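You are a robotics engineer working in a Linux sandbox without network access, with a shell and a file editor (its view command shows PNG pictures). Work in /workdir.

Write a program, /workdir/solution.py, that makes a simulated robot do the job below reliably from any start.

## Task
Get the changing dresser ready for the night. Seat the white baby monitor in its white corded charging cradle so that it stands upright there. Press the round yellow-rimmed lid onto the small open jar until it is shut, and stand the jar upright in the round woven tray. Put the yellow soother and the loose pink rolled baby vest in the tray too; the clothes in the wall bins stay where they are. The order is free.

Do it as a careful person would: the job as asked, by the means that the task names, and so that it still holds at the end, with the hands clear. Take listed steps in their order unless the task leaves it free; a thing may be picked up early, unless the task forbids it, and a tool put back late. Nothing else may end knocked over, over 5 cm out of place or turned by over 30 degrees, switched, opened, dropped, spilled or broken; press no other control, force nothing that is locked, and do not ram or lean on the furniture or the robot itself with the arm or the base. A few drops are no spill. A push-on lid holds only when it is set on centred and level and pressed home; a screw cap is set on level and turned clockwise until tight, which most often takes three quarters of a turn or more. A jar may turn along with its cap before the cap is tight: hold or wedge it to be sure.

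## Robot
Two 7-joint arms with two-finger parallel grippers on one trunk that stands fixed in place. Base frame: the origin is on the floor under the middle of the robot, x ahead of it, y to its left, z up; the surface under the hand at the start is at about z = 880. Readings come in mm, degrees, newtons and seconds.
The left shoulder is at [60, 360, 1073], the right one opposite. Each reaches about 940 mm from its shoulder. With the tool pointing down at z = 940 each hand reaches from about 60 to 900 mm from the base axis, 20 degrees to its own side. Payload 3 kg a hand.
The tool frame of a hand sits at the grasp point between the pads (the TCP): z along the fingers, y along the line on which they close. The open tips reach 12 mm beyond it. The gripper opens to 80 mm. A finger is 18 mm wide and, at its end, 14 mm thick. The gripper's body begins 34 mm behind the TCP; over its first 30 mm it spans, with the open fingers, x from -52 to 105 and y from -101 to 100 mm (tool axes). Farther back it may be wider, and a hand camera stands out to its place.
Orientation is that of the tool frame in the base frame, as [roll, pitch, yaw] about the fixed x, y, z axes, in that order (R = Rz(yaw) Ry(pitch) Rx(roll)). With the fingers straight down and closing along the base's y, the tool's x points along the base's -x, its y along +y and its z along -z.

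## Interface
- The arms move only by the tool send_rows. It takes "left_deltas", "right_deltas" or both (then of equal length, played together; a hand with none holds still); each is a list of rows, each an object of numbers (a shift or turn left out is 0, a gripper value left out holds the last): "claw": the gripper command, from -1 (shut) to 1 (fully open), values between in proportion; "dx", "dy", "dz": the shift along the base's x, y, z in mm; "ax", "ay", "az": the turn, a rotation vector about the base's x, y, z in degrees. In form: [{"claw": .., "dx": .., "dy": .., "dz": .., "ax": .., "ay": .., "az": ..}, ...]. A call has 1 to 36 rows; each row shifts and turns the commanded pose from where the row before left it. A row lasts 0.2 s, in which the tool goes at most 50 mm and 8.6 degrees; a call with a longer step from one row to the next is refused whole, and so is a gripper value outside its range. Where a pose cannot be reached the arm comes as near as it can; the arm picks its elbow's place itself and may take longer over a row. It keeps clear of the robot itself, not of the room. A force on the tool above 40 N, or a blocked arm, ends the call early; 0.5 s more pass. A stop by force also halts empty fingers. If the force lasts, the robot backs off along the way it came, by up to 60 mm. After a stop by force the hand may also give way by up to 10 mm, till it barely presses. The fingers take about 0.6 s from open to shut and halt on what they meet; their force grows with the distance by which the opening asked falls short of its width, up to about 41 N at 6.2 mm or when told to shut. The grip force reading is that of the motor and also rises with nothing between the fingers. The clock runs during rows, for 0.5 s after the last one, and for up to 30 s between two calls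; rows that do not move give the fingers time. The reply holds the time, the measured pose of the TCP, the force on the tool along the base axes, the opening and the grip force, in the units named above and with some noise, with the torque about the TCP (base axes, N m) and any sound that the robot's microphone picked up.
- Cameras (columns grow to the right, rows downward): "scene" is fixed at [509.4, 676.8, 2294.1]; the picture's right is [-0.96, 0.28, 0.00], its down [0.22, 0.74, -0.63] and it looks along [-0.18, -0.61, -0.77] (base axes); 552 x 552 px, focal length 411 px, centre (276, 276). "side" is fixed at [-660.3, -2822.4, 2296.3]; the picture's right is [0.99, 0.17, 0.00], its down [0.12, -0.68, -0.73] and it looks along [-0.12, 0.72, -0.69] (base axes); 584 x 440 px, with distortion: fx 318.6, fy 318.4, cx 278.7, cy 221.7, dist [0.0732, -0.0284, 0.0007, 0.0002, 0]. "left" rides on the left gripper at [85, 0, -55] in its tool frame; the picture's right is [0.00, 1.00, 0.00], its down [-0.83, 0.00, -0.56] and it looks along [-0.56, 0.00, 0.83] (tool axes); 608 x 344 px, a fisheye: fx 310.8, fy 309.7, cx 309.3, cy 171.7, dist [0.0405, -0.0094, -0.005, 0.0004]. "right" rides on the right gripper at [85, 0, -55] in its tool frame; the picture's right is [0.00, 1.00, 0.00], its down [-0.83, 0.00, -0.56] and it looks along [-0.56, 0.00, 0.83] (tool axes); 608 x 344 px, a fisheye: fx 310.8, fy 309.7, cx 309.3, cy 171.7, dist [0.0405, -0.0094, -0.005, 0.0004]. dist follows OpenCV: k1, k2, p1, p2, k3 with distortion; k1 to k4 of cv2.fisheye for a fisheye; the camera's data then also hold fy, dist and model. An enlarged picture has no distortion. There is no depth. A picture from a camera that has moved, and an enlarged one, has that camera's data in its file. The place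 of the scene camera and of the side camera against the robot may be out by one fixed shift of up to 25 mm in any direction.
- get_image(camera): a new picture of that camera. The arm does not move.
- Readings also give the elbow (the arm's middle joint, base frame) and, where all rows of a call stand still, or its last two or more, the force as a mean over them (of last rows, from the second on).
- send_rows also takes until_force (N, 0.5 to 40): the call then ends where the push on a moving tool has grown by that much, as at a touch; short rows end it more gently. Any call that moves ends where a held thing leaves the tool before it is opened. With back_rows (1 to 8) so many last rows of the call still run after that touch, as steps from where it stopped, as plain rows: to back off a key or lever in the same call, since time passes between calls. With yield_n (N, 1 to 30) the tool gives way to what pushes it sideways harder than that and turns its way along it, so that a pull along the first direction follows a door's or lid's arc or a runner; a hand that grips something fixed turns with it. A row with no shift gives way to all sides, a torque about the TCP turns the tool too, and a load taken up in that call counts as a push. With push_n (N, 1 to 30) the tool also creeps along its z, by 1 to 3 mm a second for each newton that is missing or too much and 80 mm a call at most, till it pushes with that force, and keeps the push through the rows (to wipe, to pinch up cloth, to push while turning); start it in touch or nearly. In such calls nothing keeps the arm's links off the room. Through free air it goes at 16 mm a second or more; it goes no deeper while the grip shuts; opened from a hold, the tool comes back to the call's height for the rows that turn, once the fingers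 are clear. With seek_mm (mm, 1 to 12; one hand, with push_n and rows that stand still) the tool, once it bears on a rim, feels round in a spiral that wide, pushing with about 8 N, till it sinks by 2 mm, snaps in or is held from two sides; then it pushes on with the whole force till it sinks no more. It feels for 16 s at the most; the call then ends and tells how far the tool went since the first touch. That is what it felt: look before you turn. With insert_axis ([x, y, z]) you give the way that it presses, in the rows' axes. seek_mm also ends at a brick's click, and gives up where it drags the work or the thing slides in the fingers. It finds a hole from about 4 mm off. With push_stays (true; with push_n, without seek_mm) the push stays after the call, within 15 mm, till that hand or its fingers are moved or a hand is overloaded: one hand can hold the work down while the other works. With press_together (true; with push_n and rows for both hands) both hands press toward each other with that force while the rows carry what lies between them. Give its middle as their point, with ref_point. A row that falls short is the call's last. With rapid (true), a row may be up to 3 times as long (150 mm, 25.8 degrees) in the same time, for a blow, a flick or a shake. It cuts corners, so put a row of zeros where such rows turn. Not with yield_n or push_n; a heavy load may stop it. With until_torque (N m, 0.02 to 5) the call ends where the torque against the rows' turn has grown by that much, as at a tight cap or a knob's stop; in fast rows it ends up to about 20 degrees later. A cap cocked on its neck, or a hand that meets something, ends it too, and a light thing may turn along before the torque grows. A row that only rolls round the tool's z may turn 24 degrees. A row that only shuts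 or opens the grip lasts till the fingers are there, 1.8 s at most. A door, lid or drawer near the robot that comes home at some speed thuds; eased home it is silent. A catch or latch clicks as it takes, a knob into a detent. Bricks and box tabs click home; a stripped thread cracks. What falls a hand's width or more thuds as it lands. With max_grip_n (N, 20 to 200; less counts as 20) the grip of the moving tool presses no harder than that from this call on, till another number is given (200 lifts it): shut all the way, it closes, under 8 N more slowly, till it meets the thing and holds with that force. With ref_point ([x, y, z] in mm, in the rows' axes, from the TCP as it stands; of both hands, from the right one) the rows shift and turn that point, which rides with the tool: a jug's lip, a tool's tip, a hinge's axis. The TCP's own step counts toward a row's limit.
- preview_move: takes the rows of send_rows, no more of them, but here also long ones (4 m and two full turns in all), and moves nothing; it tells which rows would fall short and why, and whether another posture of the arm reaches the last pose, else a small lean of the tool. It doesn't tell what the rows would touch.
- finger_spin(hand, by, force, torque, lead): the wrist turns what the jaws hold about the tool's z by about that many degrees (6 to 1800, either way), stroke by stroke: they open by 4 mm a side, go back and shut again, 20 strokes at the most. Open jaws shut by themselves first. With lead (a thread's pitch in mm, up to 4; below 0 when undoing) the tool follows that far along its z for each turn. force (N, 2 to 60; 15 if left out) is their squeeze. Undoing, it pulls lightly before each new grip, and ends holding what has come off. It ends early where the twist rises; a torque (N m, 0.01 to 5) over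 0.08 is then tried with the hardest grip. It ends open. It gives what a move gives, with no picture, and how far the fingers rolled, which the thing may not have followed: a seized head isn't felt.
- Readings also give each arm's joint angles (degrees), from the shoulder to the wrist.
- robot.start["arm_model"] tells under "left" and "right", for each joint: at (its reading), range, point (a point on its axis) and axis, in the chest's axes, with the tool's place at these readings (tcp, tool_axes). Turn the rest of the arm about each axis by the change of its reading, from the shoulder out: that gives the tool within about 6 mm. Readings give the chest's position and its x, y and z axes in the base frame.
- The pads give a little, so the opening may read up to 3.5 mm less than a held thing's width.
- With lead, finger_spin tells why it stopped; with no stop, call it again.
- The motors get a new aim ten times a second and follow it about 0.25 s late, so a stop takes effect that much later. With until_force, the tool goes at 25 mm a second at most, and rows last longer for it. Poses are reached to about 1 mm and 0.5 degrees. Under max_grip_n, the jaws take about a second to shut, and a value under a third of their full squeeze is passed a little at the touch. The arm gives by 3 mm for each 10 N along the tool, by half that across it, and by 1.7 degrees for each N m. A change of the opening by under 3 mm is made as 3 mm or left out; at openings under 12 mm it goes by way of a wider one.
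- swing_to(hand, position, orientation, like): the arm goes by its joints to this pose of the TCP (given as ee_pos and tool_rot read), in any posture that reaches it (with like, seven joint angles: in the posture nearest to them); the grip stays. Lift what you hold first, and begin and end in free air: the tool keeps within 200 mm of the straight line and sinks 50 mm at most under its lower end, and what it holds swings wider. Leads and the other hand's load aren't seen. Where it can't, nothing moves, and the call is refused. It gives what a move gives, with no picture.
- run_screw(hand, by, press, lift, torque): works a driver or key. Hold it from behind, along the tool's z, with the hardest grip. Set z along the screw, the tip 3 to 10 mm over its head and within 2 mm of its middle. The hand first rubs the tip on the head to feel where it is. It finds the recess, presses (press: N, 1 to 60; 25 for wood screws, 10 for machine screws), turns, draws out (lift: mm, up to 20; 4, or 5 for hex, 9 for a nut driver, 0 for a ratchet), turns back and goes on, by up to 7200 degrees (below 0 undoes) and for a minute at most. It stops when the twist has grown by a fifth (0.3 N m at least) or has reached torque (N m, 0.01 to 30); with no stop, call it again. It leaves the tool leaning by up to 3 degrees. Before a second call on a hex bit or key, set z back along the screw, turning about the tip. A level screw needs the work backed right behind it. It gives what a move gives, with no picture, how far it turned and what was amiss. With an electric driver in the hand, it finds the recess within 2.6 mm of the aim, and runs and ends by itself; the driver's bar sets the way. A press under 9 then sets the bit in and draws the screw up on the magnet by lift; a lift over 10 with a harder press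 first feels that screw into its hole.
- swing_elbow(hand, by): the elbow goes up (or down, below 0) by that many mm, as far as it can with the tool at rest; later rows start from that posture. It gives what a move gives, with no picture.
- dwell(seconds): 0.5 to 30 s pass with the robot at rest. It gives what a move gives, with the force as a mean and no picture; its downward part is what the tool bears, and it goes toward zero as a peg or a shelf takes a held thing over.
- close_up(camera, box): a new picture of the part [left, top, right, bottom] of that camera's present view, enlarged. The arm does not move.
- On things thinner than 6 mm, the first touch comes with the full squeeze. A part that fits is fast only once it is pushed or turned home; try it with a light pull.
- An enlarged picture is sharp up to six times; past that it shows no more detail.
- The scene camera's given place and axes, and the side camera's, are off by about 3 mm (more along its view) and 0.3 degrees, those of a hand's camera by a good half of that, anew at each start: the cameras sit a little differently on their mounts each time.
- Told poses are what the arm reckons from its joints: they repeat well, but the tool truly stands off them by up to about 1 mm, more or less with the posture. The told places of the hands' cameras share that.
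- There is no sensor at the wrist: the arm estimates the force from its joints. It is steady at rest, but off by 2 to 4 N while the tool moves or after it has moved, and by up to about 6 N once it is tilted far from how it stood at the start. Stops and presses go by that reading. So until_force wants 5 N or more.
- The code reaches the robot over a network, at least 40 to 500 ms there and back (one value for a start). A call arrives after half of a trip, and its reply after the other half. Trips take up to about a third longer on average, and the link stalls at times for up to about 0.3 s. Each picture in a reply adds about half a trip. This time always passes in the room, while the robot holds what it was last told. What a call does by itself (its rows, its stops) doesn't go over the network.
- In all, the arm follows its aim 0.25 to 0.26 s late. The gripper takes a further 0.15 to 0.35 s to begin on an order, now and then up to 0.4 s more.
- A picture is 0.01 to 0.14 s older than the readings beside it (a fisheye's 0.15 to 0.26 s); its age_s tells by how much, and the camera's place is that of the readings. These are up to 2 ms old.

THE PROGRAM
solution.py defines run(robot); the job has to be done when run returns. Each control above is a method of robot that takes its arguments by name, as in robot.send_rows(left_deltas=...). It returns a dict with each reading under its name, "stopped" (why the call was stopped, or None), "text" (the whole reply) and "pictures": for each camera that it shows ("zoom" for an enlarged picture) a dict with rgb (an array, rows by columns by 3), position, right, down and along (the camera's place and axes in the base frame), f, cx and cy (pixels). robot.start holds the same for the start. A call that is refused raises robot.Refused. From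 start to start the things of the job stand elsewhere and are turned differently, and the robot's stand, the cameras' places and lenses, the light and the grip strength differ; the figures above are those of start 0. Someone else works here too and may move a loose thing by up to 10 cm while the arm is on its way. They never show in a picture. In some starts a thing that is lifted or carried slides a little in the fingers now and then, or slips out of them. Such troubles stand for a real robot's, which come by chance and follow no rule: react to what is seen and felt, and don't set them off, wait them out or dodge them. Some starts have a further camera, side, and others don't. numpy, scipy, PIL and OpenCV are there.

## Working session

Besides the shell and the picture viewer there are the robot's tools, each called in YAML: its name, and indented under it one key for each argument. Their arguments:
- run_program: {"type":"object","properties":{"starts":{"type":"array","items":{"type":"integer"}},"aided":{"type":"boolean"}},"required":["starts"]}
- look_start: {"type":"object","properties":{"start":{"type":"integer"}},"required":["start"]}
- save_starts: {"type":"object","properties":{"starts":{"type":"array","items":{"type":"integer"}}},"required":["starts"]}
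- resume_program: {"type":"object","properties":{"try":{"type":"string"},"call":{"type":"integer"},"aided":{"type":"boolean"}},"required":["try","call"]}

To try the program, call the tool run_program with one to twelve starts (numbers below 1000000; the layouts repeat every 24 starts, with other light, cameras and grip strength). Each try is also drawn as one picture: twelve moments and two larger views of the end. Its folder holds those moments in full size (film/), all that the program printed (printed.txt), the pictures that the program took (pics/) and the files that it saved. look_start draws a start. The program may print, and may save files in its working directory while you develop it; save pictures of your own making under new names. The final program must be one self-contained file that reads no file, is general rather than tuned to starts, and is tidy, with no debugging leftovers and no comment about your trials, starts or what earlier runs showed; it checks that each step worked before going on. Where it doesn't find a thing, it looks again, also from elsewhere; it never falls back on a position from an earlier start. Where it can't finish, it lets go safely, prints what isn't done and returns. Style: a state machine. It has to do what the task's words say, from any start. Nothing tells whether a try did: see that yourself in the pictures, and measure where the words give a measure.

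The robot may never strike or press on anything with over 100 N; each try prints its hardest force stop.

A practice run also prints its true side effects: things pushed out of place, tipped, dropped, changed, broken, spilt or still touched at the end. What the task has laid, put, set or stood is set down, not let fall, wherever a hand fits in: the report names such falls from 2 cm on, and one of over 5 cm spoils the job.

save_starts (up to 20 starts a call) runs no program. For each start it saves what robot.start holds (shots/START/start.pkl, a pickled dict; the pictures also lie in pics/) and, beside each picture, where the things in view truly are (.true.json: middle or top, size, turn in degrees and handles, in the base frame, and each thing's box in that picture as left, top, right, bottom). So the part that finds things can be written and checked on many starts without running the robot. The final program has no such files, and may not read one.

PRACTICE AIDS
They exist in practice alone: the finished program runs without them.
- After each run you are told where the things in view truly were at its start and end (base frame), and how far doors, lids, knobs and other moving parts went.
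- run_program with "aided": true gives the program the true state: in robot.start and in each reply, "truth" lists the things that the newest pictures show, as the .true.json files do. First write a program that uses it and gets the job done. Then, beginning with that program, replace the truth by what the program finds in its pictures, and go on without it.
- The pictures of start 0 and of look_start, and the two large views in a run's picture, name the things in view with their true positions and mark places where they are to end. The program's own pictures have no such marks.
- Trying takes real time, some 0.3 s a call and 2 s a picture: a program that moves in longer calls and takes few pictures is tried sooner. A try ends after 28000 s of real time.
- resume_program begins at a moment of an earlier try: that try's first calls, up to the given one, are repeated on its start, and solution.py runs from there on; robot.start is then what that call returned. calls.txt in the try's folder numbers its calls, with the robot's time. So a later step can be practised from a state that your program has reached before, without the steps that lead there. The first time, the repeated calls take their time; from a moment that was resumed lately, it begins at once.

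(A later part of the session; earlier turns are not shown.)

```bash
cd /workdir; mkdir -p tools view; cat > tools/list.py <<'E'
import json,glob,pickle
for s in range(24):
    T={}
    for f in glob.glob(f'shots/{s}/pics/*.true.json'):
        for t in json.load(open(f))['things']: T[t['name']]=t
    d=pickle.load(open(f'shots/{s}/start.pkl','rb'))
    print('==',s,list(d['pictures']),d['left_ee_pos'],d['right_ee_pos'],d['chest position'])
    for n,t in sorted(T.items()):
        if 'week' in n and 'monday' not in n and 'friday' not in n: continue
        print('   ',n,t.get('centre',t.get('top')),t.get('size'),t.get('yaw'),t.get('tilt'),t.get('foot_top_z'),t.get('handles',''))
E
python3 tools/list.py | grep -v -e shaver -e tissue -e stacking
```

```text
== 0 ['scene', 'right', 'left', 'side'] [543.1, 207.2, 1154.4] [529.2, -208.7, 1178.1] [0.1, -0.0, 1073.0]
    baby monitor [680.0, 60.0, 951.0] [66.0, 34.0, 142.0] 65.0 0 [880.0, 1022.0] 
    clay mask jar [522.0, 295.0, 905.0] [64.0, 64.0, 49.0] 30.0 0 [880.0, 929.0] 
    lid [496.0, 157.0, 885.0] [72.0, 72.0, 10.0] -3.0 0 [880.0, 889.0] 
    monitor cradle [842.0, 197.0, 910.0] [120.0, 100.0, 60.0] -93.0 0 [880.0, 940.0] 
    monitor cradle seat [842.0, 197.0, 908.0] [100.0, 64.0] -93.0 None None 
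    rolled baby vest [450.0, -261.0, 902.0] [48.0, 68.0, 45.0] 86.0 0 [880.0, 925.0] 
    seagrass tray [676.0, -252.0, 904.0] [306.0, 306.0, 48.0] -98.0 0 [880.0, 928.0] 
    soother [445.0, -174.0, 895.0] [50.0, 36.0, 31.0] 82.0 0 [880.0, 911.0] 
    week rack friday bin [850.0, -427.0, 1194.0] None None None None [[803.0, -424.0, 1263.0]]
    week rack monday bin [881.0, 101.0, 1194.0] None None None None [[834.0, 103.0, 1263.0]]
== 1 ['scene', 'right', 'left', 'side'] [471.9, 113.5, 1190.0] [514.5, -225.0, 1214.0] [0.2, -0.1, 1073.0]
    baby monitor [627.0, -64.0, 951.0] [66.0, 34.0, 142.0] 97.0 0 [880.0, 1022.0] 
    clay mask jar [539.0, 85.0, 905.0] [64.0, 64.0, 49.0] -87.0 0 [880.0, 929.0] 
    monitor cradle seat [687.0, 221.0, 908.0] [100.0, 64.0] -90.0 None None 
    rolled baby leggings [746.0, -297.0, 1178.0] [48.0, 68.0, 45.0] -90.0 0 [1156.0, 1201.0] 
    rolled baby vest [745.0, -374.0, 1178.0] [48.0, 68.0, 45.0] -90.0 0 [1156.0, 1201.0] 
    seagrass tray [661.0, -339.0, 904.0] [306.0, 306.0, 48.0] -43.0 0 [880.0, 928.0] 
    soother [454.0, 22.0, 895.0] [50.0, 36.0, 31.0] 143.0 0 [880.0, 911.0] 
    week rack friday bin [727.0, -402.0, 1194.0] None None None None [[679.0, -401.0, 1263.0]]
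    week rack monday bin [731.0, 126.0, 1194.0] None None None None [[683.0, 127.0, 1263.0]]
== 2 ['scene', 'right', 'left', 'side'] [537.9, 142.0, 1128.7] [415.1, -250.9, 1124.0] [0.1, -0.0, 1073.0]
    baby monitor [454.0, 183.0, 951.0] [66.0, 34.0, 142.0] -137.0 0 [880.0, 1022.0] 
    clay mask jar [567.0, 52.0, 905.0] [64.0, 64.0, 49.0] 76.0 0 [880.0, 929.0] 
    lid [356.0, 70.0, 885.0] [72.0, 72.0, 10.0] -6.0 0 [880.0, 889.0] 
    monitor cradle [703.0, 94.0, 910.0] [120.0, 100.0, 60.0] -96.0 0 [880.0, 940.0] 
    monitor cradle cord [791.0, 151.0, 904.0] None None None None 
    monitor cradle plug [830.0, 171.0, 1000.0] [36.0, 40.0, 43.0] -96.0 90 [980.0, 1020.0] 
    monitor cradle seat [703.0, 94.0, 908.0] [100.0, 64.0] -96.0 None None 
    rolled baby vest [329.0, -323.0, 902.0] [48.0, 68.0, 45.0] -175.0 0 [880.0, 925.0] 
    seagrass tray [641.0, -276.0, 904.0] [306.0, 306.0, 48.0] 69.0 0 [880.0, 928.0] 
    soother [360.0, -124.0, 895.0] [50.0, 36.0, 31.0] -177.0 0 [880.0, 911.0] 
    teddy bear [734.0, 81.0, 1503.0] [181.0, 154.0, 245.0] -96.0 0 [1380.0, 1625.0] 
    week rack friday bin [684.0, -529.0, 1194.0] None None None None [[636.0, -524.0, 1263.0]]
== 3 ['scene', 'right', 'left', 'side'] [453.3, 172.7, 1227.1] [532.8, -257.0, 1182.4] [0.0, -0.2, 1073.1]
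    baby monitor [483.0, 251.0, 951.0] [66.0, 34.0, 142.0] -148.0 0 [880.0, 1022.0] 
    clay mask jar [342.0, 230.0, 905.0] [64.0, 64.0, 49.0] 73.0 0 [880.0, 929.0] 
    monitor cradle seat [679.0, 181.0, 908.0] [100.0, 64.0] -93.0 None None 
    rolled baby leggings [730.0, -75.0, 1178.0] [48.0, 68.0, 45.0] -93.0 0 [1156.0, 1201.0] 
    rolled baby vest [715.0, -416.0, 1178.0] [48.0, 68.0, 45.0] -93.0 0 [1156.0, 1201.0] 
    seagrass tray [613.0, -188.0, 904.0] [306.0, 306.0, 48.0] -166.0 0 [880.0, 928.0] 
    soother [275.0, -191.0, 895.0] [50.0, 36.0, 31.0] -148.0 0 [880.0, 911.0] 
    week rack friday bin [696.0, -442.0, 1194.0] None None None None [[648.0, -440.0, 1263.0]]
== 4 ['scene', 'right', 'left', 'side'] [521.8, 129.8, 1192.4] [432.6, -219.3, 1161.7] [-0.1, 0.2, 1073.0]
    baby monitor [459.0, -15.0, 951.0] [66.0, 34.0, 142.0] -48.0 0 [880.0, 1022.0] 
    clay mask jar [361.0, 209.0, 905.0] [64.0, 64.0, 49.0] 102.0 0 [880.0, 929.0] 
    monitor cradle seat [682.0, 143.0, 908.0] [100.0, 64.0] -95.0 None None 
    rolled baby leggings [723.0, -115.0, 1178.0] [48.0, 68.0, 45.0] -95.0 0 [1156.0, 1201.0] 
    rolled baby vest [716.0, -192.0, 1178.0] [48.0, 68.0, 45.0] -95.0 0 [1156.0, 1201.0] 
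    seagrass tray [517.0, -381.0, 904.0] [306.0, 306.0, 48.0] 174.0 0 [880.0, 928.0] 
    soother [346.0, 22.0, 895.0] [50.0, 36.0, 31.0] 79.0 0 [880.0, 911.0] 
    teddy bear [713.0, 130.0, 1503.0] [181.0, 154.0, 245.0] -95.0 0 [1380.0, 1625.0] 
    week rack monday bin [718.0, 45.0, 1194.0] None None None None [[671.0, 50.0, 1263.0]]
== 5 ['scene', 'right', 'left', 'side'] [527.8, 125.9, 1211.7] [549.8, -344.0, 1123.5] [-0.0, -0.0, 1073.0]
    baby monitor [352.0, -145.0, 951.0] [66.0, 34.0, 142.0] -112.0 0 [880.0, 1022.0] 
    clay mask jar [650.0, 239.0, 905.0] [64.0, 64.0, 49.0] -36.0 0 [880.0, 929.0] 
    monitor cradle seat [757.0, 163.0, 908.0] [100.0, 64.0] -95.0 None None 
    rolled baby leggings [809.0, 36.0, 1178.0] [48.0, 68.0, 45.0] -95.0 0 [1156.0, 1201.0] 
    rolled baby vest [790.0, -172.0, 1178.0] [48.0, 68.0, 45.0] -95.0 0 [1156.0, 1201.0] 
    seagrass tray [663.0, -400.0, 904.0] [306.0, 306.0, 48.0] 79.0 0 [880.0, 928.0] 
    soother [494.0, 204.0, 895.0] [50.0, 36.0, 31.0] -77.0 0 [880.0, 911.0] 
    week rack friday bin [746.0, -460.0, 1194.0] None None None None [[698.0, -456.0, 1263.0]]
    week rack monday bin [794.0, 65.0, 1194.0] None None None None [[746.0, 70.0, 1263.0]]
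== 6 ['scene', 'right', 'left', 'side'] [467.1, 129.6, 1138.4] [416.5, -249.2, 1166.8] [0.1, 0.0, 1073.1]
    baby monitor [600.0, 31.0, 951.0] [66.0, 34.0, 142.0] -99.0 0 [880.0, 1022.0] 
    clay mask jar [381.0, 182.0, 905.0] [64.0, 64.0, 49.0] -12.0 0 [880.0, 929.0] 
    lid [343.0, 75.0, 885.0] [72.0, 72.0, 10.0] -4.0 0 [880.0, 889.0] 
    monitor cradle [690.0, 108.0, 910.0] [120.0, 100.0, 60.0] -94.0 0 [880.0, 940.0] 
    monitor cradle seat [690.0, 108.0, 908.0] [100.0, 64.0] -94.0 None None 
    rolled baby leggings [733.0, -149.0, 1178.0] [48.0, 68.0, 45.0] -94.0 0 [1156.0, 1201.0] 
    rolled baby vest [457.0, -155.0, 902.0] [48.0, 68.0, 45.0] 102.0 0 [880.0, 925.0] 
    seagrass tray [479.0, -431.0, 904.0] [306.0, 306.0, 48.0] 1.0 0 [880.0, 928.0] 
    soother [552.0, -49.0, 895.0] [50.0, 36.0, 31.0] -134.0 0 [880.0, 911.0] 
    week rack monday bin [727.0, 11.0, 1194.0] None None None None [[680.0, 15.0, 1263.0]]
== 7 ['scene', 'right', 'left', 'side'] [469.8, 119.5, 1196.8] [418.9, -244.7, 1120.5] [-0.1, -0.1, 1073.0]
    baby monitor [511.0, -67.0, 951.0] [66.0, 34.0, 142.0] 49.0 0 [880.0, 1022.0] 
    clay mask jar [302.0, 233.0, 905.0] [64.0, 64.0, 49.0] -83.0 0 [880.0, 929.0] 
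    monitor cradle seat [667.0, 124.0, 908.0] [100.0, 64.0] -92.0 None None 
    rolled baby leggings [721.0, -131.0, 1178.0] [48.0, 68.0, 45.0] -92.0 0 [1156.0, 1201.0] 
    rolled baby vest [723.0, -76.0, 1178.0] [48.0, 68.0, 45.0] -92.0 0 [1156.0, 1201.0] 
    seagrass tray [601.0, -373.0, 904.0] [306.0, 306.0, 48.0] 114.0 0 [880.0, 928.0] 
    soother [311.0, -107.0, 895.0] [50.0, 36.0, 31.0] -73.0 0 [880.0, 911.0] 
    week rack monday bin [708.0, 29.0, 1194.0] None None None None [[660.0, 30.0, 1263.0]]
== 8 ['scene', 'right', 'left', 'side'] [478.3, 214.8, 1164.3] [448.5, -185.5, 1170.5] [0.1, -0.0, 1073.1]
    baby monitor [564.0, 180.0, 951.0] [66.0, 34.0, 142.0] -36.0 0 [880.0, 1022.0] 
    clay mask jar [310.0, 336.0, 905.0] [64.0, 64.0, 49.0] 65.0 0 [880.0, 929.0] 
    lid [320.0, 186.0, 885.0] [72.0, 72.0, 10.0] 5.0 0 [880.0, 889.0] 
    monitor cradle [657.0, 276.0, 910.0] [120.0, 100.0, 60.0] -85.0 0 [880.0, 940.0] 
    monitor cradle plug [766.0, 376.0, 1000.0] [36.0, 40.0, 43.0] -85.0 90 [980.0, 1020.0] 
    monitor cradle seat [657.0, 276.0, 908.0] [100.0, 64.0] -85.0 None None 
    rolled baby vest [377.0, -290.0, 902.0] [48.0, 68.0, 45.0] 148.0 0 [880.0, 925.0] 
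    seagrass tray [681.0, -281.0, 904.0] [306.0, 306.0, 48.0] 40.0 0 [880.0, 928.0] 
    soother [363.0, -165.0, 895.0] [50.0, 36.0, 31.0] 153.0 0 [880.0, 911.0] 
    teddy bear [689.0, 269.0, 1503.0] [181.0, 154.0, 245.0] -85.0 0 [1380.0, 1625.0] 
    week rack friday bin [756.0, -340.0, 1194.0] None None None None [[708.0, -344.0, 1263.0]]
    week rack monday bin [710.0, 186.0, 1194.0] None None None None [[662.0, 182.0, 1263.0]]
== 9 ['scene', 'right', 'left', 'side'] [579.9, 287.6, 1190.1] [627.1, -202.0, 1129.9] [-0.0, -0.1, 1073.1]
    baby monitor [610.0, 113.0, 951.0] [66.0, 34.0, 142.0] -49.0 0 [880.0, 1022.0] 
    clay mask jar [359.0, 101.0, 905.0] [64.0, 64.0, 49.0] -26.0 0 [880.0, 929.0] 
    monitor cradle seat [703.0, 295.0, 908.0] [100.0, 64.0] -84.0 None None 
    rolled baby leggings [778.0, 181.0, 1178.0] [48.0, 68.0, 45.0] -84.0 0 [1156.0, 1201.0] 
    rolled baby vest [800.0, -27.0, 1178.0] [48.0, 68.0, 45.0] -84.0 0 [1156.0, 1201.0] 
    seagrass tray [722.0, -202.0, 904.0] [306.0, 306.0, 48.0] -58.0 0 [880.0, 928.0] 
    soother [534.0, 73.0, 895.0] [50.0, 36.0, 31.0] -39.0 0 [880.0, 911.0] 
    week rack friday bin [812.0, -319.0, 1194.0] None None None None [[765.0, -324.0, 1263.0]]
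    week rack monday bin [757.0, 206.0, 1194.0] None None None None [[710.0, 201.0, 1263.0]]
== 10 ['scene', 'right', 'left', 'side'] [461.3, 150.3, 1156.0] [437.7, -268.9, 1221.6] [-0.0, 0.0, 1073.1]
    baby monitor [394.0, -161.0, 951.0] [66.0, 34.0, 142.0] 178.0 0 [880.0, 1022.0] 
    clay mask jar [479.0, 247.0, 905.0] [64.0, 64.0, 49.0] 38.0 0 [880.0, 929.0] 
    lid [314.0, 132.0, 885.0] [72.0, 72.0, 10.0] 6.0 0 [880.0, 889.0] 
    monitor cradle [648.0, 229.0, 910.0] [120.0, 100.0, 60.0] -84.0 0 [880.0, 940.0] 
    monitor cradle seat [648.0, 229.0, 908.0] [100.0, 64.0] -84.0 None None 
    rolled baby leggings [724.0, 115.0, 1178.0] [48.0, 68.0, 45.0] -84.0 0 [1156.0, 1201.0] 
    rolled baby vest [733.0, 38.0, 1178.0] [48.0, 68.0, 45.0] -84.0 0 [1156.0, 1201.0] 
    seagrass tray [639.0, -356.0, 904.0] [306.0, 306.0, 48.0] -180.0 0 [880.0, 928.0] 
    soother [500.0, 11.0, 895.0] [50.0, 36.0, 31.0] 31.0 0 [880.0, 911.0] 
    week rack friday bin [761.0, -385.0, 1194.0] None None None None [[713.0, -390.0, 1263.0]]
    week rack monday bin [703.0, 140.0, 1194.0] None None None None [[656.0, 135.0, 1263.0]]
== 11 ['scene', 'right', 'left', 'side'] [473.8, 103.1, 1182.1] [574.8, -368.5, 1128.2] [0.0, -0.1, 1072.9]
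    baby monitor [517.0, 26.0, 951.0] [66.0, 34.0, 142.0] 61.0 0 [880.0, 1022.0] 
    clay mask jar [644.0, 39.0, 905.0] [64.0, 64.0, 49.0] -14.0 0 [880.0, 929.0] 
    monitor cradle seat [702.0, 170.0, 908.0] [100.0, 64.0] -88.0 None None 
    rolled baby leggings [781.0, -212.0, 1178.0] [48.0, 68.0, 45.0] -88.0 0 [1156.0, 1201.0] 
    rolled baby vest [785.0, -289.0, 1178.0] [48.0, 68.0, 45.0] -88.0 0 [1156.0, 1201.0] 
    seagrass tray [665.0, -284.0, 904.0] [306.0, 306.0, 48.0] -125.0 0 [880.0, 928.0] 
    soother [339.0, -144.0, 895.0] [50.0, 36.0, 31.0] 176.0 0 [880.0, 911.0] 
    week rack friday bin [773.0, -449.0, 1194.0] None None None None [[725.0, -451.0, 1263.0]]
    week rack monday bin [751.0, 78.0, 1194.0] None None None None [[703.0, 76.0, 1263.0]]
== 12 ['scene', 'right', 'left', 'side'] [467.2, 130.8, 1212.9] [424.0, -290.9, 1223.2] [-0.1, 0.0, 1073.0]
    baby monitor [566.0, 27.0, 951.0] [66.0, 34.0, 142.0] -75.0 0 [880.0, 1022.0] 
    clay mask jar [568.0, 173.0, 905.0] [64.0, 64.0, 49.0] -109.0 0 [880.0, 929.0] 
    lid [374.0, 106.0, 885.0] [72.0, 72.0, 10.0] 1.0 0 [880.0, 889.0] 
    monitor cradle seat [717.0, 171.0, 908.0] [100.0, 64.0] -89.0 None None 
    rolled baby leggings [786.0, -346.0, 1178.0] [48.0, 68.0, 45.0] -89.0 0 [1156.0, 1201.0] 
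    rolled baby vest [786.0, -291.0, 1178.0] [48.0, 68.0, 45.0] -89.0 0 [1156.0, 1201.0] 
    seagrass tray [674.0, -316.0, 904.0] [306.0, 306.0, 48.0] -160.0 0 [880.0, 928.0] 
    soother [393.0, -69.0, 895.0] [50.0, 36.0, 31.0] 100.0 0 [880.0, 911.0] 
    week rack monday bin [763.0, 77.0, 1194.0] None None None None [[715.0, 77.0, 1263.0]]
== 13 ['scene', 'right', 'left', 'side'] [459.5, 155.8, 1207.0] [449.1, -183.3, 1152.4] [0.1, -0.1, 1072.9]
    baby monitor [487.0, 46.0, 951.0] [66.0, 34.0, 142.0] -46.0 0 [880.0, 1022.0] 
    clay mask jar [322.0, 220.0, 905.0] [64.0, 64.0, 49.0] 13.0 0 [880.0, 929.0] 
    monitor cradle seat [672.0, 171.0, 908.0] [100.0, 64.0] -91.0 None None 
    rolled baby leggings [728.0, -84.0, 1178.0] [48.0, 68.0, 45.0] -91.0 0 [1156.0, 1201.0] 
    rolled baby vest [723.0, -293.0, 1178.0] [48.0, 68.0, 45.0] -91.0 0 [1156.0, 1201.0] 
    seagrass tray [605.0, -252.0, 904.0] [306.0, 306.0, 48.0] 75.0 0 [880.0, 928.0] 
    soother [363.0, -26.0, 895.0] [50.0, 36.0, 31.0] 119.0 0 [880.0, 911.0] 
    week rack monday bin [714.0, 76.0, 1194.0] None None None None [[666.0, 77.0, 1263.0]]
== 14 ['scene', 'right', 'left', 'side'] [534.7, 257.0, 1119.9] [533.8, -193.3, 1179.4] [-0.1, 0.1, 1073.0]
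    baby monitor [502.0, 213.0, 951.0] [66.0, 34.0, 142.0] 29.0 0 [880.0, 1022.0] 
    clay mask jar [452.0, 307.0, 905.0] [64.0, 64.0, 49.0] 16.0 0 [880.0, 929.0] 
    monitor cradle [656.0, 247.0, 910.0] [120.0, 100.0, 60.0] -83.0 0 [880.0, 940.0] 
    monitor cradle plug [764.0, 350.0, 1000.0] [36.0, 40.0, 43.0] -83.0 90 [980.0, 1020.0] 
    monitor cradle seat [656.0, 247.0, 908.0] [100.0, 64.0] -83.0 None None 
    rolled baby leggings [763.0, -129.0, 1178.0] [48.0, 68.0, 45.0] -83.0 0 [1156.0, 1201.0] 
    rolled baby vest [742.0, 57.0, 1178.0] [48.0, 68.0, 45.0] -83.0 0 [1156.0, 1201.0] 
    seagrass tray [588.0, -323.0, 904.0] [306.0, 306.0, 48.0] 102.0 0 [880.0, 928.0] 
    soother [526.0, 53.0, 895.0] [50.0, 36.0, 31.0] -148.0 0 [880.0, 911.0] 
    week rack friday bin [771.0, -366.0, 1194.0] None None None None [[724.0, -372.0, 1263.0]]
    week rack monday bin [712.0, 158.0, 1194.0] None None None None [[664.0, 153.0, 1263.0]]
== 15 ['scene', 'right', 'left', 'side'] [466.6, 131.4, 1146.1] [536.1, -297.7, 1198.2] [-0.0, -0.0, 1073.0]
    baby monitor [346.0, 290.0, 951.0] [66.0, 34.0, 142.0] 64.0 0 [880.0, 1022.0] 
    clay mask jar [510.0, 74.0, 905.0] [64.0, 64.0, 49.0] 148.0 0 [880.0, 929.0] 
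    monitor cradle seat [641.0, 208.0, 908.0] [100.0, 64.0] -87.0 None None 
    rolled baby leggings [738.0, -437.0, 1178.0] [48.0, 68.0, 45.0] -87.0 0 [1156.0, 1201.0] 
    rolled baby vest [735.0, -382.0, 1178.0] [48.0, 68.0, 45.0] -87.0 0 [1156.0, 1201.0] 
    seagrass tray [569.0, -336.0, 904.0] [306.0, 306.0, 48.0] -83.0 0 [880.0, 928.0] 
    soother [394.0, -1.0, 895.0] [50.0, 36.0, 31.0] 71.0 0 [880.0, 911.0] 
    week rack friday bin [718.0, -411.0, 1194.0] None None None None [[671.0, -413.0, 1263.0]]
    week rack monday bin [691.0, 117.0, 1194.0] None None None None [[643.0, 114.0, 1263.0]]
== 16 ['scene', 'right', 'left', 'side'] [584.5, 183.7, 1144.9] [621.6, -315.9, 1214.8] [0.1, 0.1, 1073.2]
    baby monitor [485.0, 50.0, 951.0] [66.0, 34.0, 142.0] -146.0 0 [880.0, 1022.0] 
    clay mask jar [703.0, 75.0, 905.0] [64.0, 64.0, 49.0] -55.0 0 [880.0, 929.0] 
    monitor cradle seat [738.0, 240.0, 908.0] [100.0, 64.0] -84.0 None None 
    rolled baby leggings [864.0, -401.0, 1178.0] [48.0, 68.0, 45.0] -84.0 0 [1156.0, 1201.0] 
    rolled baby vest [820.0, 48.0, 1178.0] [48.0, 68.0, 45.0] -84.0 0 [1156.0, 1201.0] 
    seagrass tray [755.0, -165.0, 904.0] [306.0, 306.0, 48.0] 97.0 0 [880.0, 928.0] 
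    soother [594.0, 75.0, 895.0] [50.0, 36.0, 31.0] -163.0 0 [880.0, 911.0] 
    week rack friday bin [843.0, -375.0, 1194.0] None None None None [[796.0, -380.0, 1263.0]]
    week rack monday bin [792.0, 150.0, 1194.0] None None None None [[744.0, 146.0, 1263.0]]
== 17 ['scene', 'right', 'left', 'side'] [629.0, 262.7, 1148.0] [607.3, -223.4, 1226.3] [-0.0, -0.0, 1072.9]
    baby monitor [689.0, 19.0, 951.0] [66.0, 34.0, 142.0] 138.0 0 [880.0, 1022.0] 
    clay mask jar [862.0, 315.0, 905.0] [64.0, 64.0, 49.0] -32.0 0 [880.0, 929.0] 
    lid [533.0, 170.0, 885.0] [72.0, 72.0, 10.0] -5.0 0 [880.0, 889.0] 
    monitor cradle seat [880.0, 197.0, 908.0] [100.0, 64.0] -95.0 None None 
    rolled baby leggings [894.0, -324.0, 1178.0] [48.0, 68.0, 45.0] -95.0 0 [1156.0, 1201.0] 
    rolled baby vest [912.0, -138.0, 1178.0] [48.0, 68.0, 45.0] -95.0 0 [1156.0, 1201.0] 
    seagrass tray [801.0, -343.0, 904.0] [306.0, 306.0, 48.0] 151.0 0 [880.0, 928.0] 
    soother [504.0, -40.0, 895.0] [50.0, 36.0, 31.0] 98.0 0 [880.0, 911.0] 
    week rack friday bin [866.0, -426.0, 1194.0] None None None None [[819.0, -422.0, 1263.0]]
    week rack monday bin [916.0, 99.0, 1194.0] None None None None [[868.0, 104.0, 1263.0]]
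== 18 ['scene', 'right', 'left', 'side'] [473.9, 203.7, 1189.6] [492.0, -150.3, 1188.1] [0.0, -0.1, 1073.0]
    baby monitor [457.0, 197.0, 951.0] [66.0, 34.0, 142.0] -33.0 0 [880.0, 1022.0] 
    clay mask jar [418.0, 291.0, 905.0] [64.0, 64.0, 49.0] 16.0 0 [880.0, 929.0] 
    lid [350.0, 182.0, 885.0] [72.0, 72.0, 10.0] 6.0 0 [880.0, 889.0] 
    monitor cradle [685.0, 276.0, 910.0] [120.0, 100.0, 60.0] -84.0 0 [880.0, 940.0] 
    monitor cradle seat [685.0, 276.0, 908.0] [100.0, 64.0] -84.0 None None 
    rolled baby vest [420.0, -247.0, 902.0] [48.0, 68.0, 45.0] -35.0 0 [880.0, 925.0] 
    seagrass tray [710.0, -223.0, 904.0] [306.0, 306.0, 48.0] 55.0 0 [880.0, 928.0] 
    soother [394.0, 53.0, 895.0] [50.0, 36.0, 31.0] 173.0 0 [880.0, 911.0] 
    teddy bear [718.0, 270.0, 1503.0] [181.0, 154.0, 245.0] -84.0 0 [1380.0, 1625.0] 
    week rack friday bin [792.0, -338.0, 1194.0] None None None None [[744.0, -343.0, 1263.0]]
    week rack monday bin [739.0, 187.0, 1194.0] None None None None [[691.0, 183.0, 1263.0]]
== 19 ['scene', 'right', 'left', 'side'] [575.9, 135.6, 1195.3] [431.6, -331.5, 1130.7] [0.1, 0.1, 1073.0]
    baby monitor [362.0, 75.0, 951.0] [66.0, 34.0, 142.0] -3.0 0 [880.0, 1022.0] 
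    body lotion pump bottle [767.0, -6.0, 1468.0] [72.0, 72.0, 177.0] -91.0 0 [1380.0, 1557.0] 
    clay mask jar [534.0, 6.0, 905.0] [64.0, 64.0, 49.0] -51.0 0 [880.0, 929.0] 
    monitor cradle [739.0, 204.0, 910.0] [120.0, 100.0, 60.0] -91.0 0 [880.0, 940.0] 
    monitor cradle seat [739.0, 204.0, 908.0] [100.0, 64.0] -91.0 None None 
    rolled baby leggings [798.0, -50.0, 1178.0] [48.0, 68.0, 45.0] -91.0 0 [1156.0, 1201.0] 
    rolled baby vest [796.0, -127.0, 1178.0] [48.0, 68.0, 45.0] -91.0 0 [1156.0, 1201.0] 
    seagrass tray [707.0, -319.0, 904.0] [306.0, 306.0, 48.0] -104.0 0 [880.0, 928.0] 
    soother [360.0, -36.0, 895.0] [50.0, 36.0, 31.0] -20.0 0 [880.0, 911.0] 
    teddy bear [770.0, 194.0, 1503.0] [181.0, 154.0, 245.0] -91.0 0 [1380.0, 1625.0] 
    week rack monday bin [782.0, 110.0, 1194.0] None None None None [[734.0, 111.0, 1263.0]]
== 20 ['scene', 'right', 'left', 'side'] [430.9, 223.8, 1151.7] [519.8, -182.4, 1176.7] [-0.1, 0.1, 1073.0]
    baby monitor [543.0, 224.0, 951.0] [66.0, 34.0, 142.0] -118.0 0 [880.0, 1022.0] 
    clay mask jar [313.0, 310.0, 905.0] [64.0, 64.0, 49.0] 66.0 0 [880.0, 929.0] 
    lid [323.0, 144.0, 885.0] [72.0, 72.0, 10.0] 2.0 0 [880.0, 889.0] 
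    monitor cradle [664.0, 216.0, 910.0] [120.0, 100.0, 60.0] -88.0 0 [880.0, 940.0] 
    monitor cradle seat [664.0, 216.0, 908.0] [100.0, 64.0] -88.0 None None 
    rolled baby vest [405.0, -249.0, 902.0] [48.0, 68.0, 45.0] -135.0 0 [880.0, 925.0] 
    seagrass tray [622.0, -163.0, 904.0] [306.0, 306.0, 48.0] 5.0 0 [880.0, 928.0] 
    soother [499.0, 46.0, 895.0] [50.0, 36.0, 31.0] -162.0 0 [880.0, 911.0] 
    week rack friday bin [731.0, -404.0, 1194.0] None None None None [[683.0, -406.0, 1263.0]]
    week rack monday bin [712.0, 124.0, 1194.0] None None None None [[664.0, 122.0, 1263.0]]
== 21 ['scene', 'right', 'left', 'side'] [458.3, 159.2, 1157.4] [432.0, -295.5, 1185.9] [0.1, 0.1, 1072.9]
    baby monitor [465.0, 229.0, 951.0] [66.0, 34.0, 142.0] -149.0 0 [880.0, 1022.0] 
    blue ring [720.0, -398.0, 1404.0] [108.0, 103.0, 22.0] -87.0 0 [1393.0, 1414.0] 
    clay mask jar [564.0, 9.0, 905.0] [64.0, 64.0, 49.0] 143.0 0 [880.0, 929.0] 
    green ring [720.0, -398.0, 1425.0] [95.0, 91.0, 22.0] -87.0 0 [1414.0, 1436.0] 
    lid [319.0, 134.0, 885.0] [72.0, 72.0, 10.0] 3.0 0 [880.0, 889.0] 
    monitor cradle [659.0, 210.0, 910.0] [120.0, 100.0, 60.0] -87.0 0 [880.0, 940.0] 
    monitor cradle plug [773.0, 305.0, 1000.0] [36.0, 40.0, 43.0] -87.0 90 [980.0, 1020.0] 
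    monitor cradle seat [659.0, 210.0, 908.0] [100.0, 64.0] -87.0 None None 
    rolled baby vest [356.0, -328.0, 902.0] [48.0, 68.0, 45.0] -18.0 0 [880.0, 925.0] 
    seagrass tray [627.0, -270.0, 904.0] [306.0, 306.0, 48.0] 20.0 0 [880.0, 928.0] 
    soother [269.0, -40.0, 895.0] [50.0, 36.0, 31.0] 92.0 0 [880.0, 911.0] 
    teddy bear [692.0, 201.0, 1503.0] [181.0, 154.0, 245.0] -87.0 0 [1380.0, 1625.0] 
    week rack monday bin [708.0, 118.0, 1194.0] None None None None [[661.0, 116.0, 1263.0]]
== 22 ['scene', 'right', 'left', 'side'] [446.1, 191.3, 1157.1] [602.9, -183.9, 1187.7] [-0.3, -0.0, 1073.1]
    baby monitor [463.0, 199.0, 951.0] [66.0, 34.0, 142.0] -80.0 0 [880.0, 1022.0] 
    clay mask jar [508.0, 369.0, 905.0] [64.0, 64.0, 49.0] 117.0 0 [880.0, 929.0] 
    monitor cradle seat [674.0, 304.0, 908.0] [100.0, 64.0] -84.0 None None 
    rolled baby leggings [761.0, 58.0, 1178.0] [48.0, 68.0, 45.0] -84.0 0 [1156.0, 1201.0] 
    rolled baby vest [794.0, -282.0, 1178.0] [48.0, 68.0, 45.0] -84.0 0 [1156.0, 1201.0] 
    seagrass tray [667.0, -232.0, 904.0] [306.0, 306.0, 48.0] -84.0 0 [880.0, 928.0] 
    soother [317.0, 12.0, 895.0] [50.0, 36.0, 31.0] -149.0 0 [880.0, 911.0] 
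    week rack friday bin [779.0, -311.0, 1194.0] None None None None [[731.0, -315.0, 1263.0]]
    week rack monday bin [727.0, 215.0, 1194.0] None None None None [[680.0, 210.0, 1263.0]]
== 23 ['scene', 'right', 'left', 'side'] [425.8, 232.6, 1202.3] [476.6, -91.3, 1219.3] [-0.1, 0.1, 1072.9]
    baby monitor [355.0, 99.0, 951.0] [66.0, 34.0, 142.0] -38.0 0 [880.0, 1022.0] 
    clay mask jar [489.0, 384.0, 905.0] [64.0, 64.0, 49.0] -140.0 0 [880.0, 929.0] 
    monitor cradle seat [657.0, 285.0, 908.0] [100.0, 64.0] -83.0 None None 
    rolled baby leggings [734.0, 172.0, 1178.0] [48.0, 68.0, 45.0] -83.0 0 [1156.0, 1201.0] 
    rolled baby vest [744.0, 95.0, 1178.0] [48.0, 68.0, 45.0] -83.0 0 [1156.0, 1201.0] 
    seagrass tray [681.0, -145.0, 904.0] [306.0, 306.0, 48.0] -47.0 0 [880.0, 928.0] 
    soother [499.0, 187.0, 895.0] [50.0, 36.0, 31.0] -155.0 0 [880.0, 911.0] 
    week rack monday bin [713.0, 197.0, 1194.0] None None None None [[665.0, 191.0, 1263.0]]
```

```bash
cd /workdir; cat > tools/mont.py <<'E'
import sys,pickle,numpy as np,cv2
def mont(ims,cols):
    h=max(i.shape[0] for i in ims);w=max(i.shape[1] for i in ims)
    rows=(len(ims)+cols-1)//cols
    M=np.zeros((rows*h,cols*w,3),np.uint8)
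    for k,i in enumerate(ims):
        M[k//cols*h:k//cols*h+i.shape[0],k%cols*w:k%cols*w+i.shape[1]]=i
    return M
if __name__=='__main__':
  for g in range(2):
    ims=[]
    for s in range(g*12,g*12+12):
        d=pickle.load(open(f'shots/{s}/start.pkl','rb'))
        p=d['pictures']['scene']
        im=p['rgb'][:,:,::-1].copy()
        print(s,im.shape,p['position'],p['along'],p['f'],{k:(d['pictures'][k]['rgb'].shape,d['pictures'][k]['f'],d['pictures'][k].get('model')) for k in ('left','right')})
        im=cv2.resize(im,(480,480))
        cv2.putText(im,str(s),(5,25),0,0.9,(0,0,255),2)
        ims.append(im)
    cv2.imwrite(f'view/scene{g}.jpg',mont(ims,4))
E
python3 tools/mont.py
```

```text
0 (552, 552, 3) [ 509.4  676.8 2294.1] [-0.1766 -0.6089 -0.7734] 411.3 {'left': ((344, 608, 3), 310.8, 'fisheye'), 'right': ((344, 608, 3), 310.8, 'fisheye')}
1 (552, 552, 3) [ -74.   -19.1 1489.6] [ 0.6179 -0.1306 -0.7754] 264.7 {'left': ((344, 608, 3), 310.8, 'fisheye'), 'right': ((344, 608, 3), 310.8, 'fisheye')}
2 (552, 552, 3) [  43.  1476.9 1802.8] [-0.0363 -0.9128 -0.4068] 484.9 {'left': ((344, 608, 3), 310.8, 'fisheye'), 'right': ((344, 608, 3), 310.8, 'fisheye')}
3 (552, 552, 3) [ -76.2    6.8 1485. ] [ 0.5887  0.0448 -0.8071] 206.9 {'left': ((344, 608, 3), 310.8, 'fisheye'), 'right': ((344, 608, 3), 310.8, 'fisheye')}
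4 (552, 552, 3) [ 356.7  772.3 2099.9] [-0.1753 -0.6913 -0.7009] 470.1 {'left': ((344, 608, 3), 310.8, 'fisheye'), 'right': ((344, 608, 3), 310.8, 'fisheye')}
5 (552, 552, 3) [ -80.7  -21.6 1482.7] [ 0.5509 -0.1428 -0.8223] 207.7 {'left': ((344, 608, 3), 310.8, 'fisheye'), 'right': ((344, 608, 3), 310.8, 'fisheye')}
6 (552, 552, 3) [  22.6  867.3 2139.6] [-0.0124 -0.7438 -0.6683] 389.8 {'left': ((344, 608, 3), 310.8, 'fisheye'), 'right': ((344, 608, 3), 310.8, 'fisheye')}
7 (552, 552, 3) [ -65.   -21.  1502.8] [ 0.7153 -0.1517 -0.6822] 243.4 {'left': ((344, 608, 3), 310.8, 'fisheye'), 'right': ((344, 608, 3), 310.8, 'fisheye')}
8 (552, 552, 3) [   14.  -3147.8  1918.7] [-0.4012  0.7864 -0.4696] 273.4 {'left': ((344, 608, 3), 310.8, 'fisheye'), 'right': ((344, 608, 3), 310.8, 'fisheye')}
9 (552, 552, 3) [ -64.9  -12.  1500.7] [ 0.7109 -0.0862 -0.698 ] 281.4 {'left': ((344, 608, 3), 310.8, 'fisheye'), 'right': ((344, 608, 3), 310.8, 'fisheye')}
10 (552, 552, 3) [ -754.4 -2975.9  2317.9] [-0.0329  0.6446 -0.7638] 364.9 {'left': ((344, 608, 3), 310.8, 'fisheye'), 'right': ((344, 608, 3), 310.8, 'fisheye')}
11 (552, 552, 3) [ -72.1   -8.8 1490. ] [ 0.632  -0.0602 -0.7726] 210.2 {'left': ((344, 608, 3), 310.8, 'fisheye'), 'right': ((344, 608, 3), 310.8, 'fisheye')}
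12 (552, 552, 3) [-1370.6 -2815.5  2194.3] [ 0.5147  0.7894 -0.3345] 758.3 {'left': ((344, 608, 3), 310.8, 'fisheye'), 'right': ((344, 608, 3), 310.8, 'fisheye')}
13 (552, 552, 3) [  -66.  -3484.6  1903.9] [-0.3468  0.8604 -0.3734] 348.7 {'left': ((344, 608, 3), 310.8, 'fisheye'), 'right': ((344, 608, 3), 310.8, 'fisheye')}
14 (552, 552, 3) [ -92.6  839.5 2221.6] [ 0.0947 -0.701  -0.7069] 409.4 {'left': ((344, 608, 3), 310.8, 'fisheye'), 'right': ((344, 608, 3), 310.8, 'fisheye')}
15 (552, 552, 3) [-265.7 1555.7 1570.2] [ 0.4197 -0.857  -0.2991] 758.3 {'left': ((344, 608, 3), 310.8, 'fisheye'), 'right': ((344, 608, 3), 310.8, 'fisheye')}
16 (552, 552, 3) [-573.4 1749.9 1843.7] [ 0.2486 -0.9003 -0.3573] 485.6 {'left': ((344, 608, 3), 310.8, 'fisheye'), 'right': ((344, 608, 3), 310.8, 'fisheye')}
17 (552, 552, 3) [-1142.6 -2716.4  2267.3] [ 0.0959  0.6737 -0.7328] 359.9 {'left': ((344, 608, 3), 310.8, 'fisheye'), 'right': ((344, 608, 3), 310.8, 'fisheye')}
18 (552, 552, 3) [ 173.3  832.  2270.4] [-0.0274 -0.6837 -0.7293] 477.8 {'left': ((344, 608, 3), 310.8, 'fisheye'), 'right': ((344, 608, 3), 310.8, 'fisheye')}
19 (552, 552, 3) [ -68.5  -10.6 1495.1] [ 0.671  -0.0743 -0.7377] 216.0 {'left': ((344, 608, 3), 310.8, 'fisheye'), 'right': ((344, 608, 3), 310.8, 'fisheye')}
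20 (552, 552, 3) [ 151.4 1150.6 1408.3] [ 0.0175 -0.9418 -0.3358] 418.4 {'left': ((344, 608, 3), 310.8, 'fisheye'), 'right': ((344, 608, 3), 310.8, 'fisheye')}
21 (552, 552, 3) [ 305.6  764.  2228. ] [-0.1212 -0.6712 -0.7313] 449.1 {'left': ((344, 608, 3), 310.8, 'fisheye'), 'right': ((344, 608, 3), 310.8, 'fisheye')}
22 (552, 552, 3) [-448.3 1545.9 1642.7] [ 0.2355 -0.9081 -0.3462] 432.0 {'left': ((344, 608, 3), 310.8, 'fisheye'), 'right': ((344, 608, 3), 310.8, 'fisheye')}
23 (552, 552, 3) [ -69.     2.3 1493.6] [ 0.6632  0.0159 -0.7482] 280.9 {'left': ((344, 608, 3), 310.8, 'fisheye'), 'right': ((344, 608, 3), 310.8, 'fisheye')}
```

View /workdir/view/scene0.jpg

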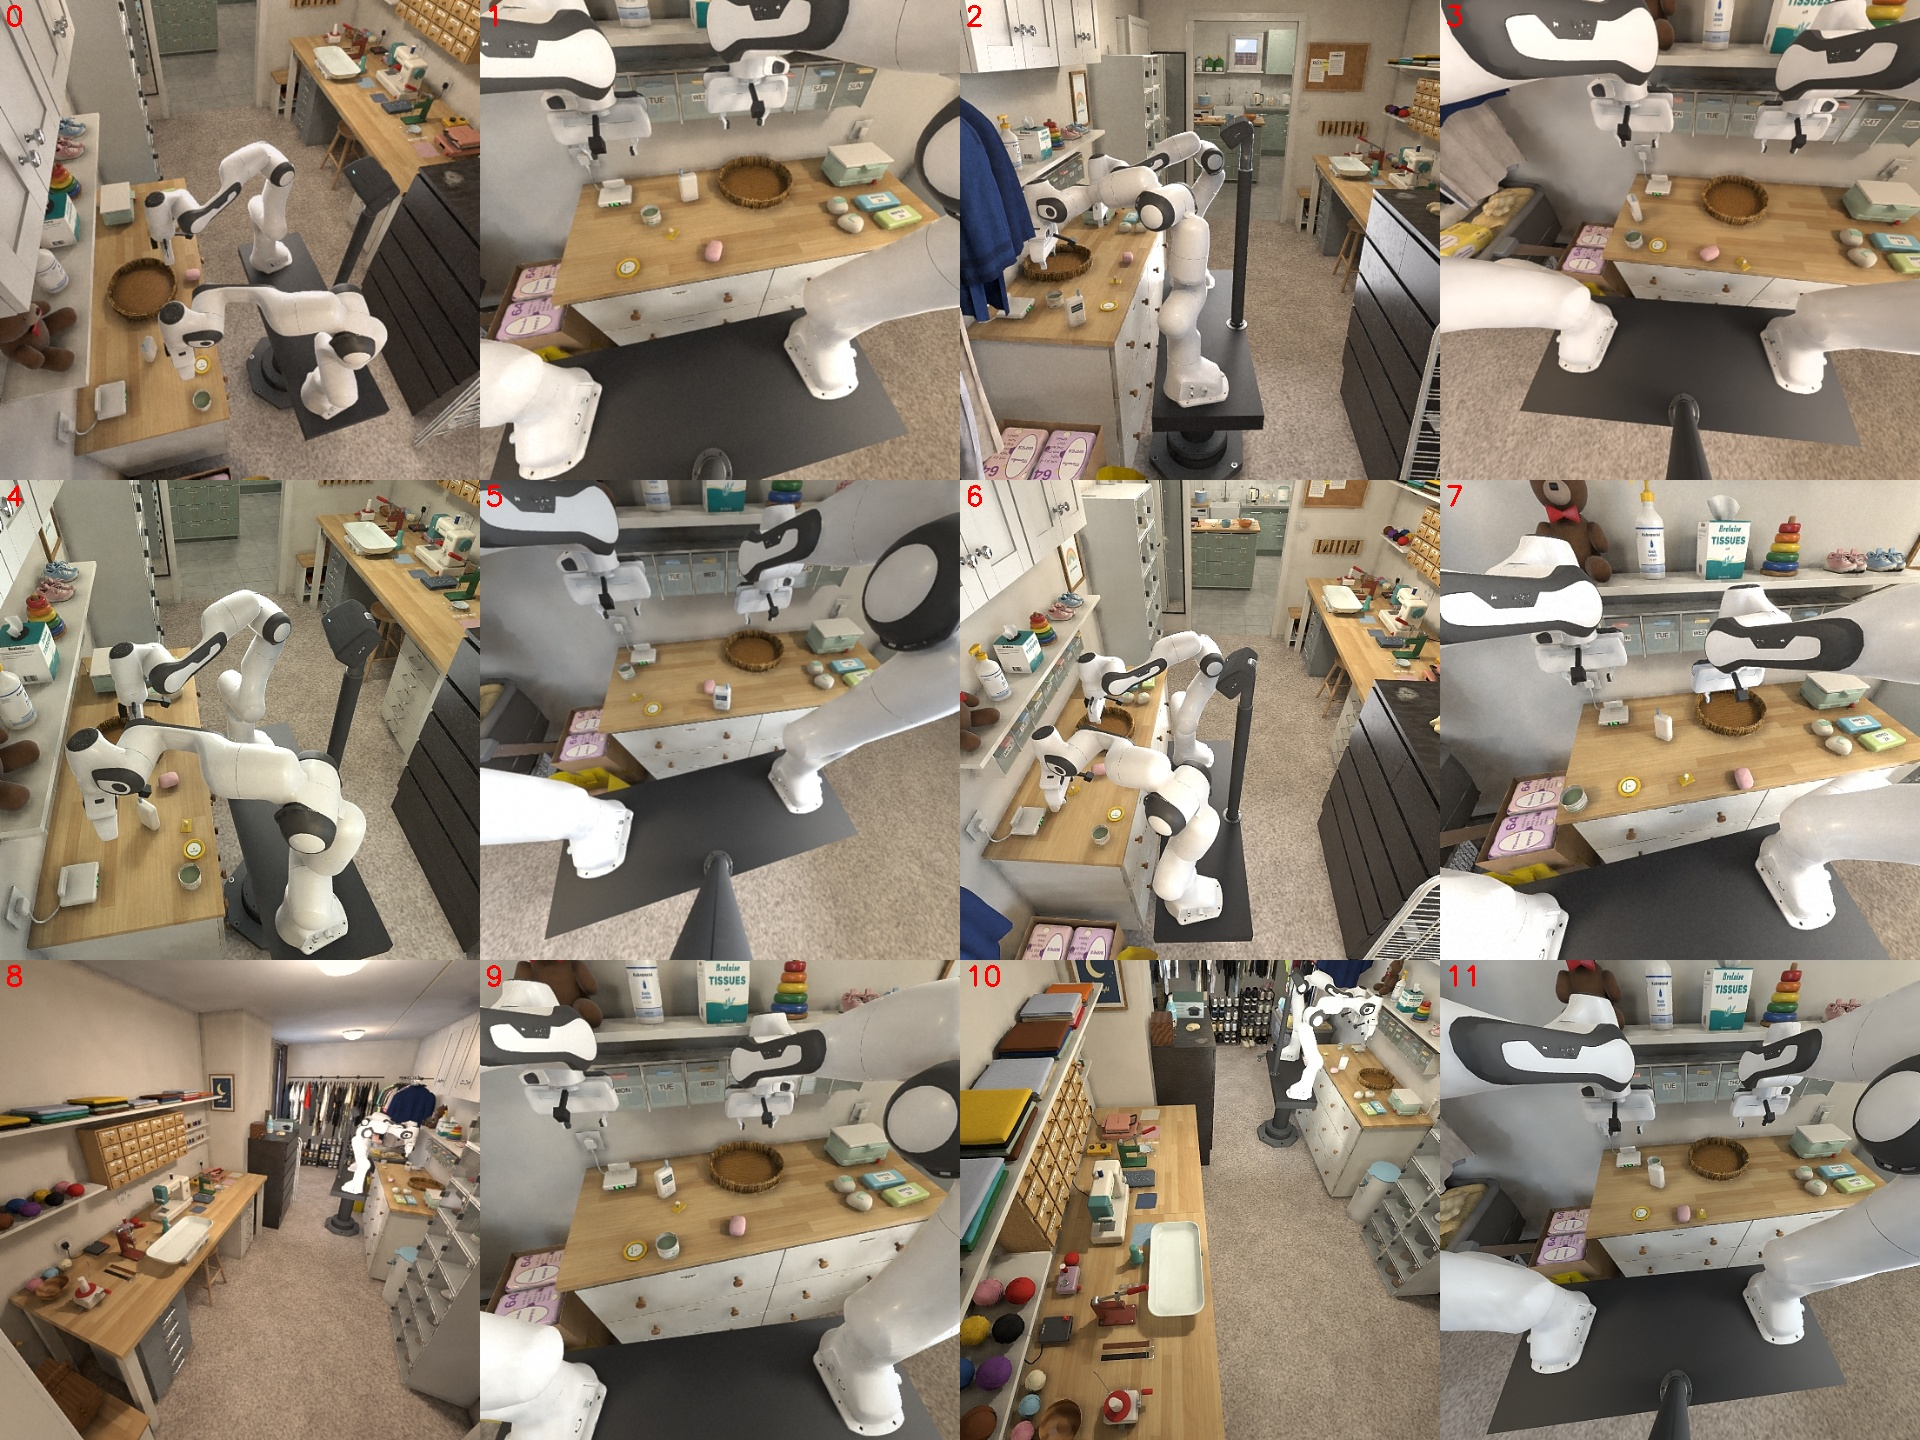

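```bash
cd /workdir; cat > tools/m2.py <<'E'
import sys,pickle,numpy as np,cv2
sys.path.insert(0,'tools')
from mont import mont
for g in range(2):
    ims=[]
    for s in range(g*12,g*12+12):
        d=pickle.load(open(f'shots/{s}/start.pkl','rb'))
        p=d['pictures']['left']
        im=p['rgb'][:,:,::-1].copy()
        cv2.putText(im,str(s),(5,25),0,0.9,(0,0,255),2)
        ims.append(im)
    cv2.imwrite(f'view/left{g}.jpg',mont(ims,3))
E
python3 tools/m2.py; python3 - <<'E'
import json,glob
for s in range(24):
    T=[]
    for f in glob.glob(f'/workdir/shots/{s}/pics/*.true.json'):
        for t in json.load(open(f))['things']:
            k=(t['name'],tuple(t.get('centre',t.get('top'))),t.get('yaw'))
            if k not in T: T.append(k)
    print(s,[k for k in T if ('vest' in k[0] and k[1][2]<1000) or 'lid' in k[0]])
E
```

```text
0 [('rolled baby vest', (450.0, -261.0, 902.0), 86.0), ('lid', (496.0, 157.0, 885.0), -3.0)]
1 [('rolled baby vest', (342.0, -106.0, 902.0), 67.0)]
2 [('rolled baby vest', (329.0, -323.0, 902.0), -175.0), ('lid', (356.0, 70.0, 885.0), -6.0)]
3 [('rolled baby vest', (301.0, -66.0, 902.0), -146.0)]
4 [('rolled baby vest', (378.0, -168.0, 902.0), -83.0)]
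5 [('rolled baby vest', (461.0, -117.0, 902.0), -98.0)]
6 [('rolled baby vest', (457.0, -155.0, 902.0), 102.0), ('lid', (343.0, 75.0, 885.0), -4.0)]
7 [('rolled baby vest', (264.0, -284.0, 902.0), -95.0)]
8 [('rolled baby vest', (377.0, -290.0, 902.0), 148.0), ('lid', (320.0, 186.0, 885.0), 5.0)]
9 [('rolled baby vest', (413.0, -114.0, 902.0), -105.0)]
10 [('rolled baby vest', (314.0, -218.0, 902.0), -89.0), ('lid', (314.0, 132.0, 885.0), 6.0)]
11 [('rolled baby vest', (333.0, -72.0, 902.0), -95.0)]
12 [('rolled baby vest', (348.0, -227.0, 902.0), 64.0), ('lid', (374.0, 106.0, 885.0), 1.0)]
13 [('rolled baby vest', (283.0, -288.0, 902.0), -166.0)]
14 [('rolled baby vest', (321.0, -199.0, 902.0), -58.0)]
15 [('rolled baby vest', (328.0, -318.0, 902.0), 7.0)]
16 [('rolled baby vest', (465.0, -302.0, 902.0), 74.0)]
17 [('rolled baby vest', (526.0, -226.0, 902.0), 85.0), ('lid', (533.0, 170.0, 885.0), -5.0)]
18 [('rolled baby vest', (420.0, -247.0, 902.0), -35.0), ('lid', (350.0, 182.0, 885.0), 6.0)]
19 [('rolled baby vest', (393.0, -350.0, 902.0), 78.0)]
20 [('rolled baby vest', (405.0, -249.0, 902.0), -135.0), ('lid', (323.0, 144.0, 885.0), 2.0)]
21 [('rolled baby vest', (356.0, -328.0, 902.0), -18.0), ('lid', (319.0, 134.0, 885.0), 3.0)]
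22 [('rolled baby vest', (347.0, -238.0, 902.0), -109.0)]
23 [('rolled baby vest', (412.0, -253.0, 902.0), -66.0)]
```

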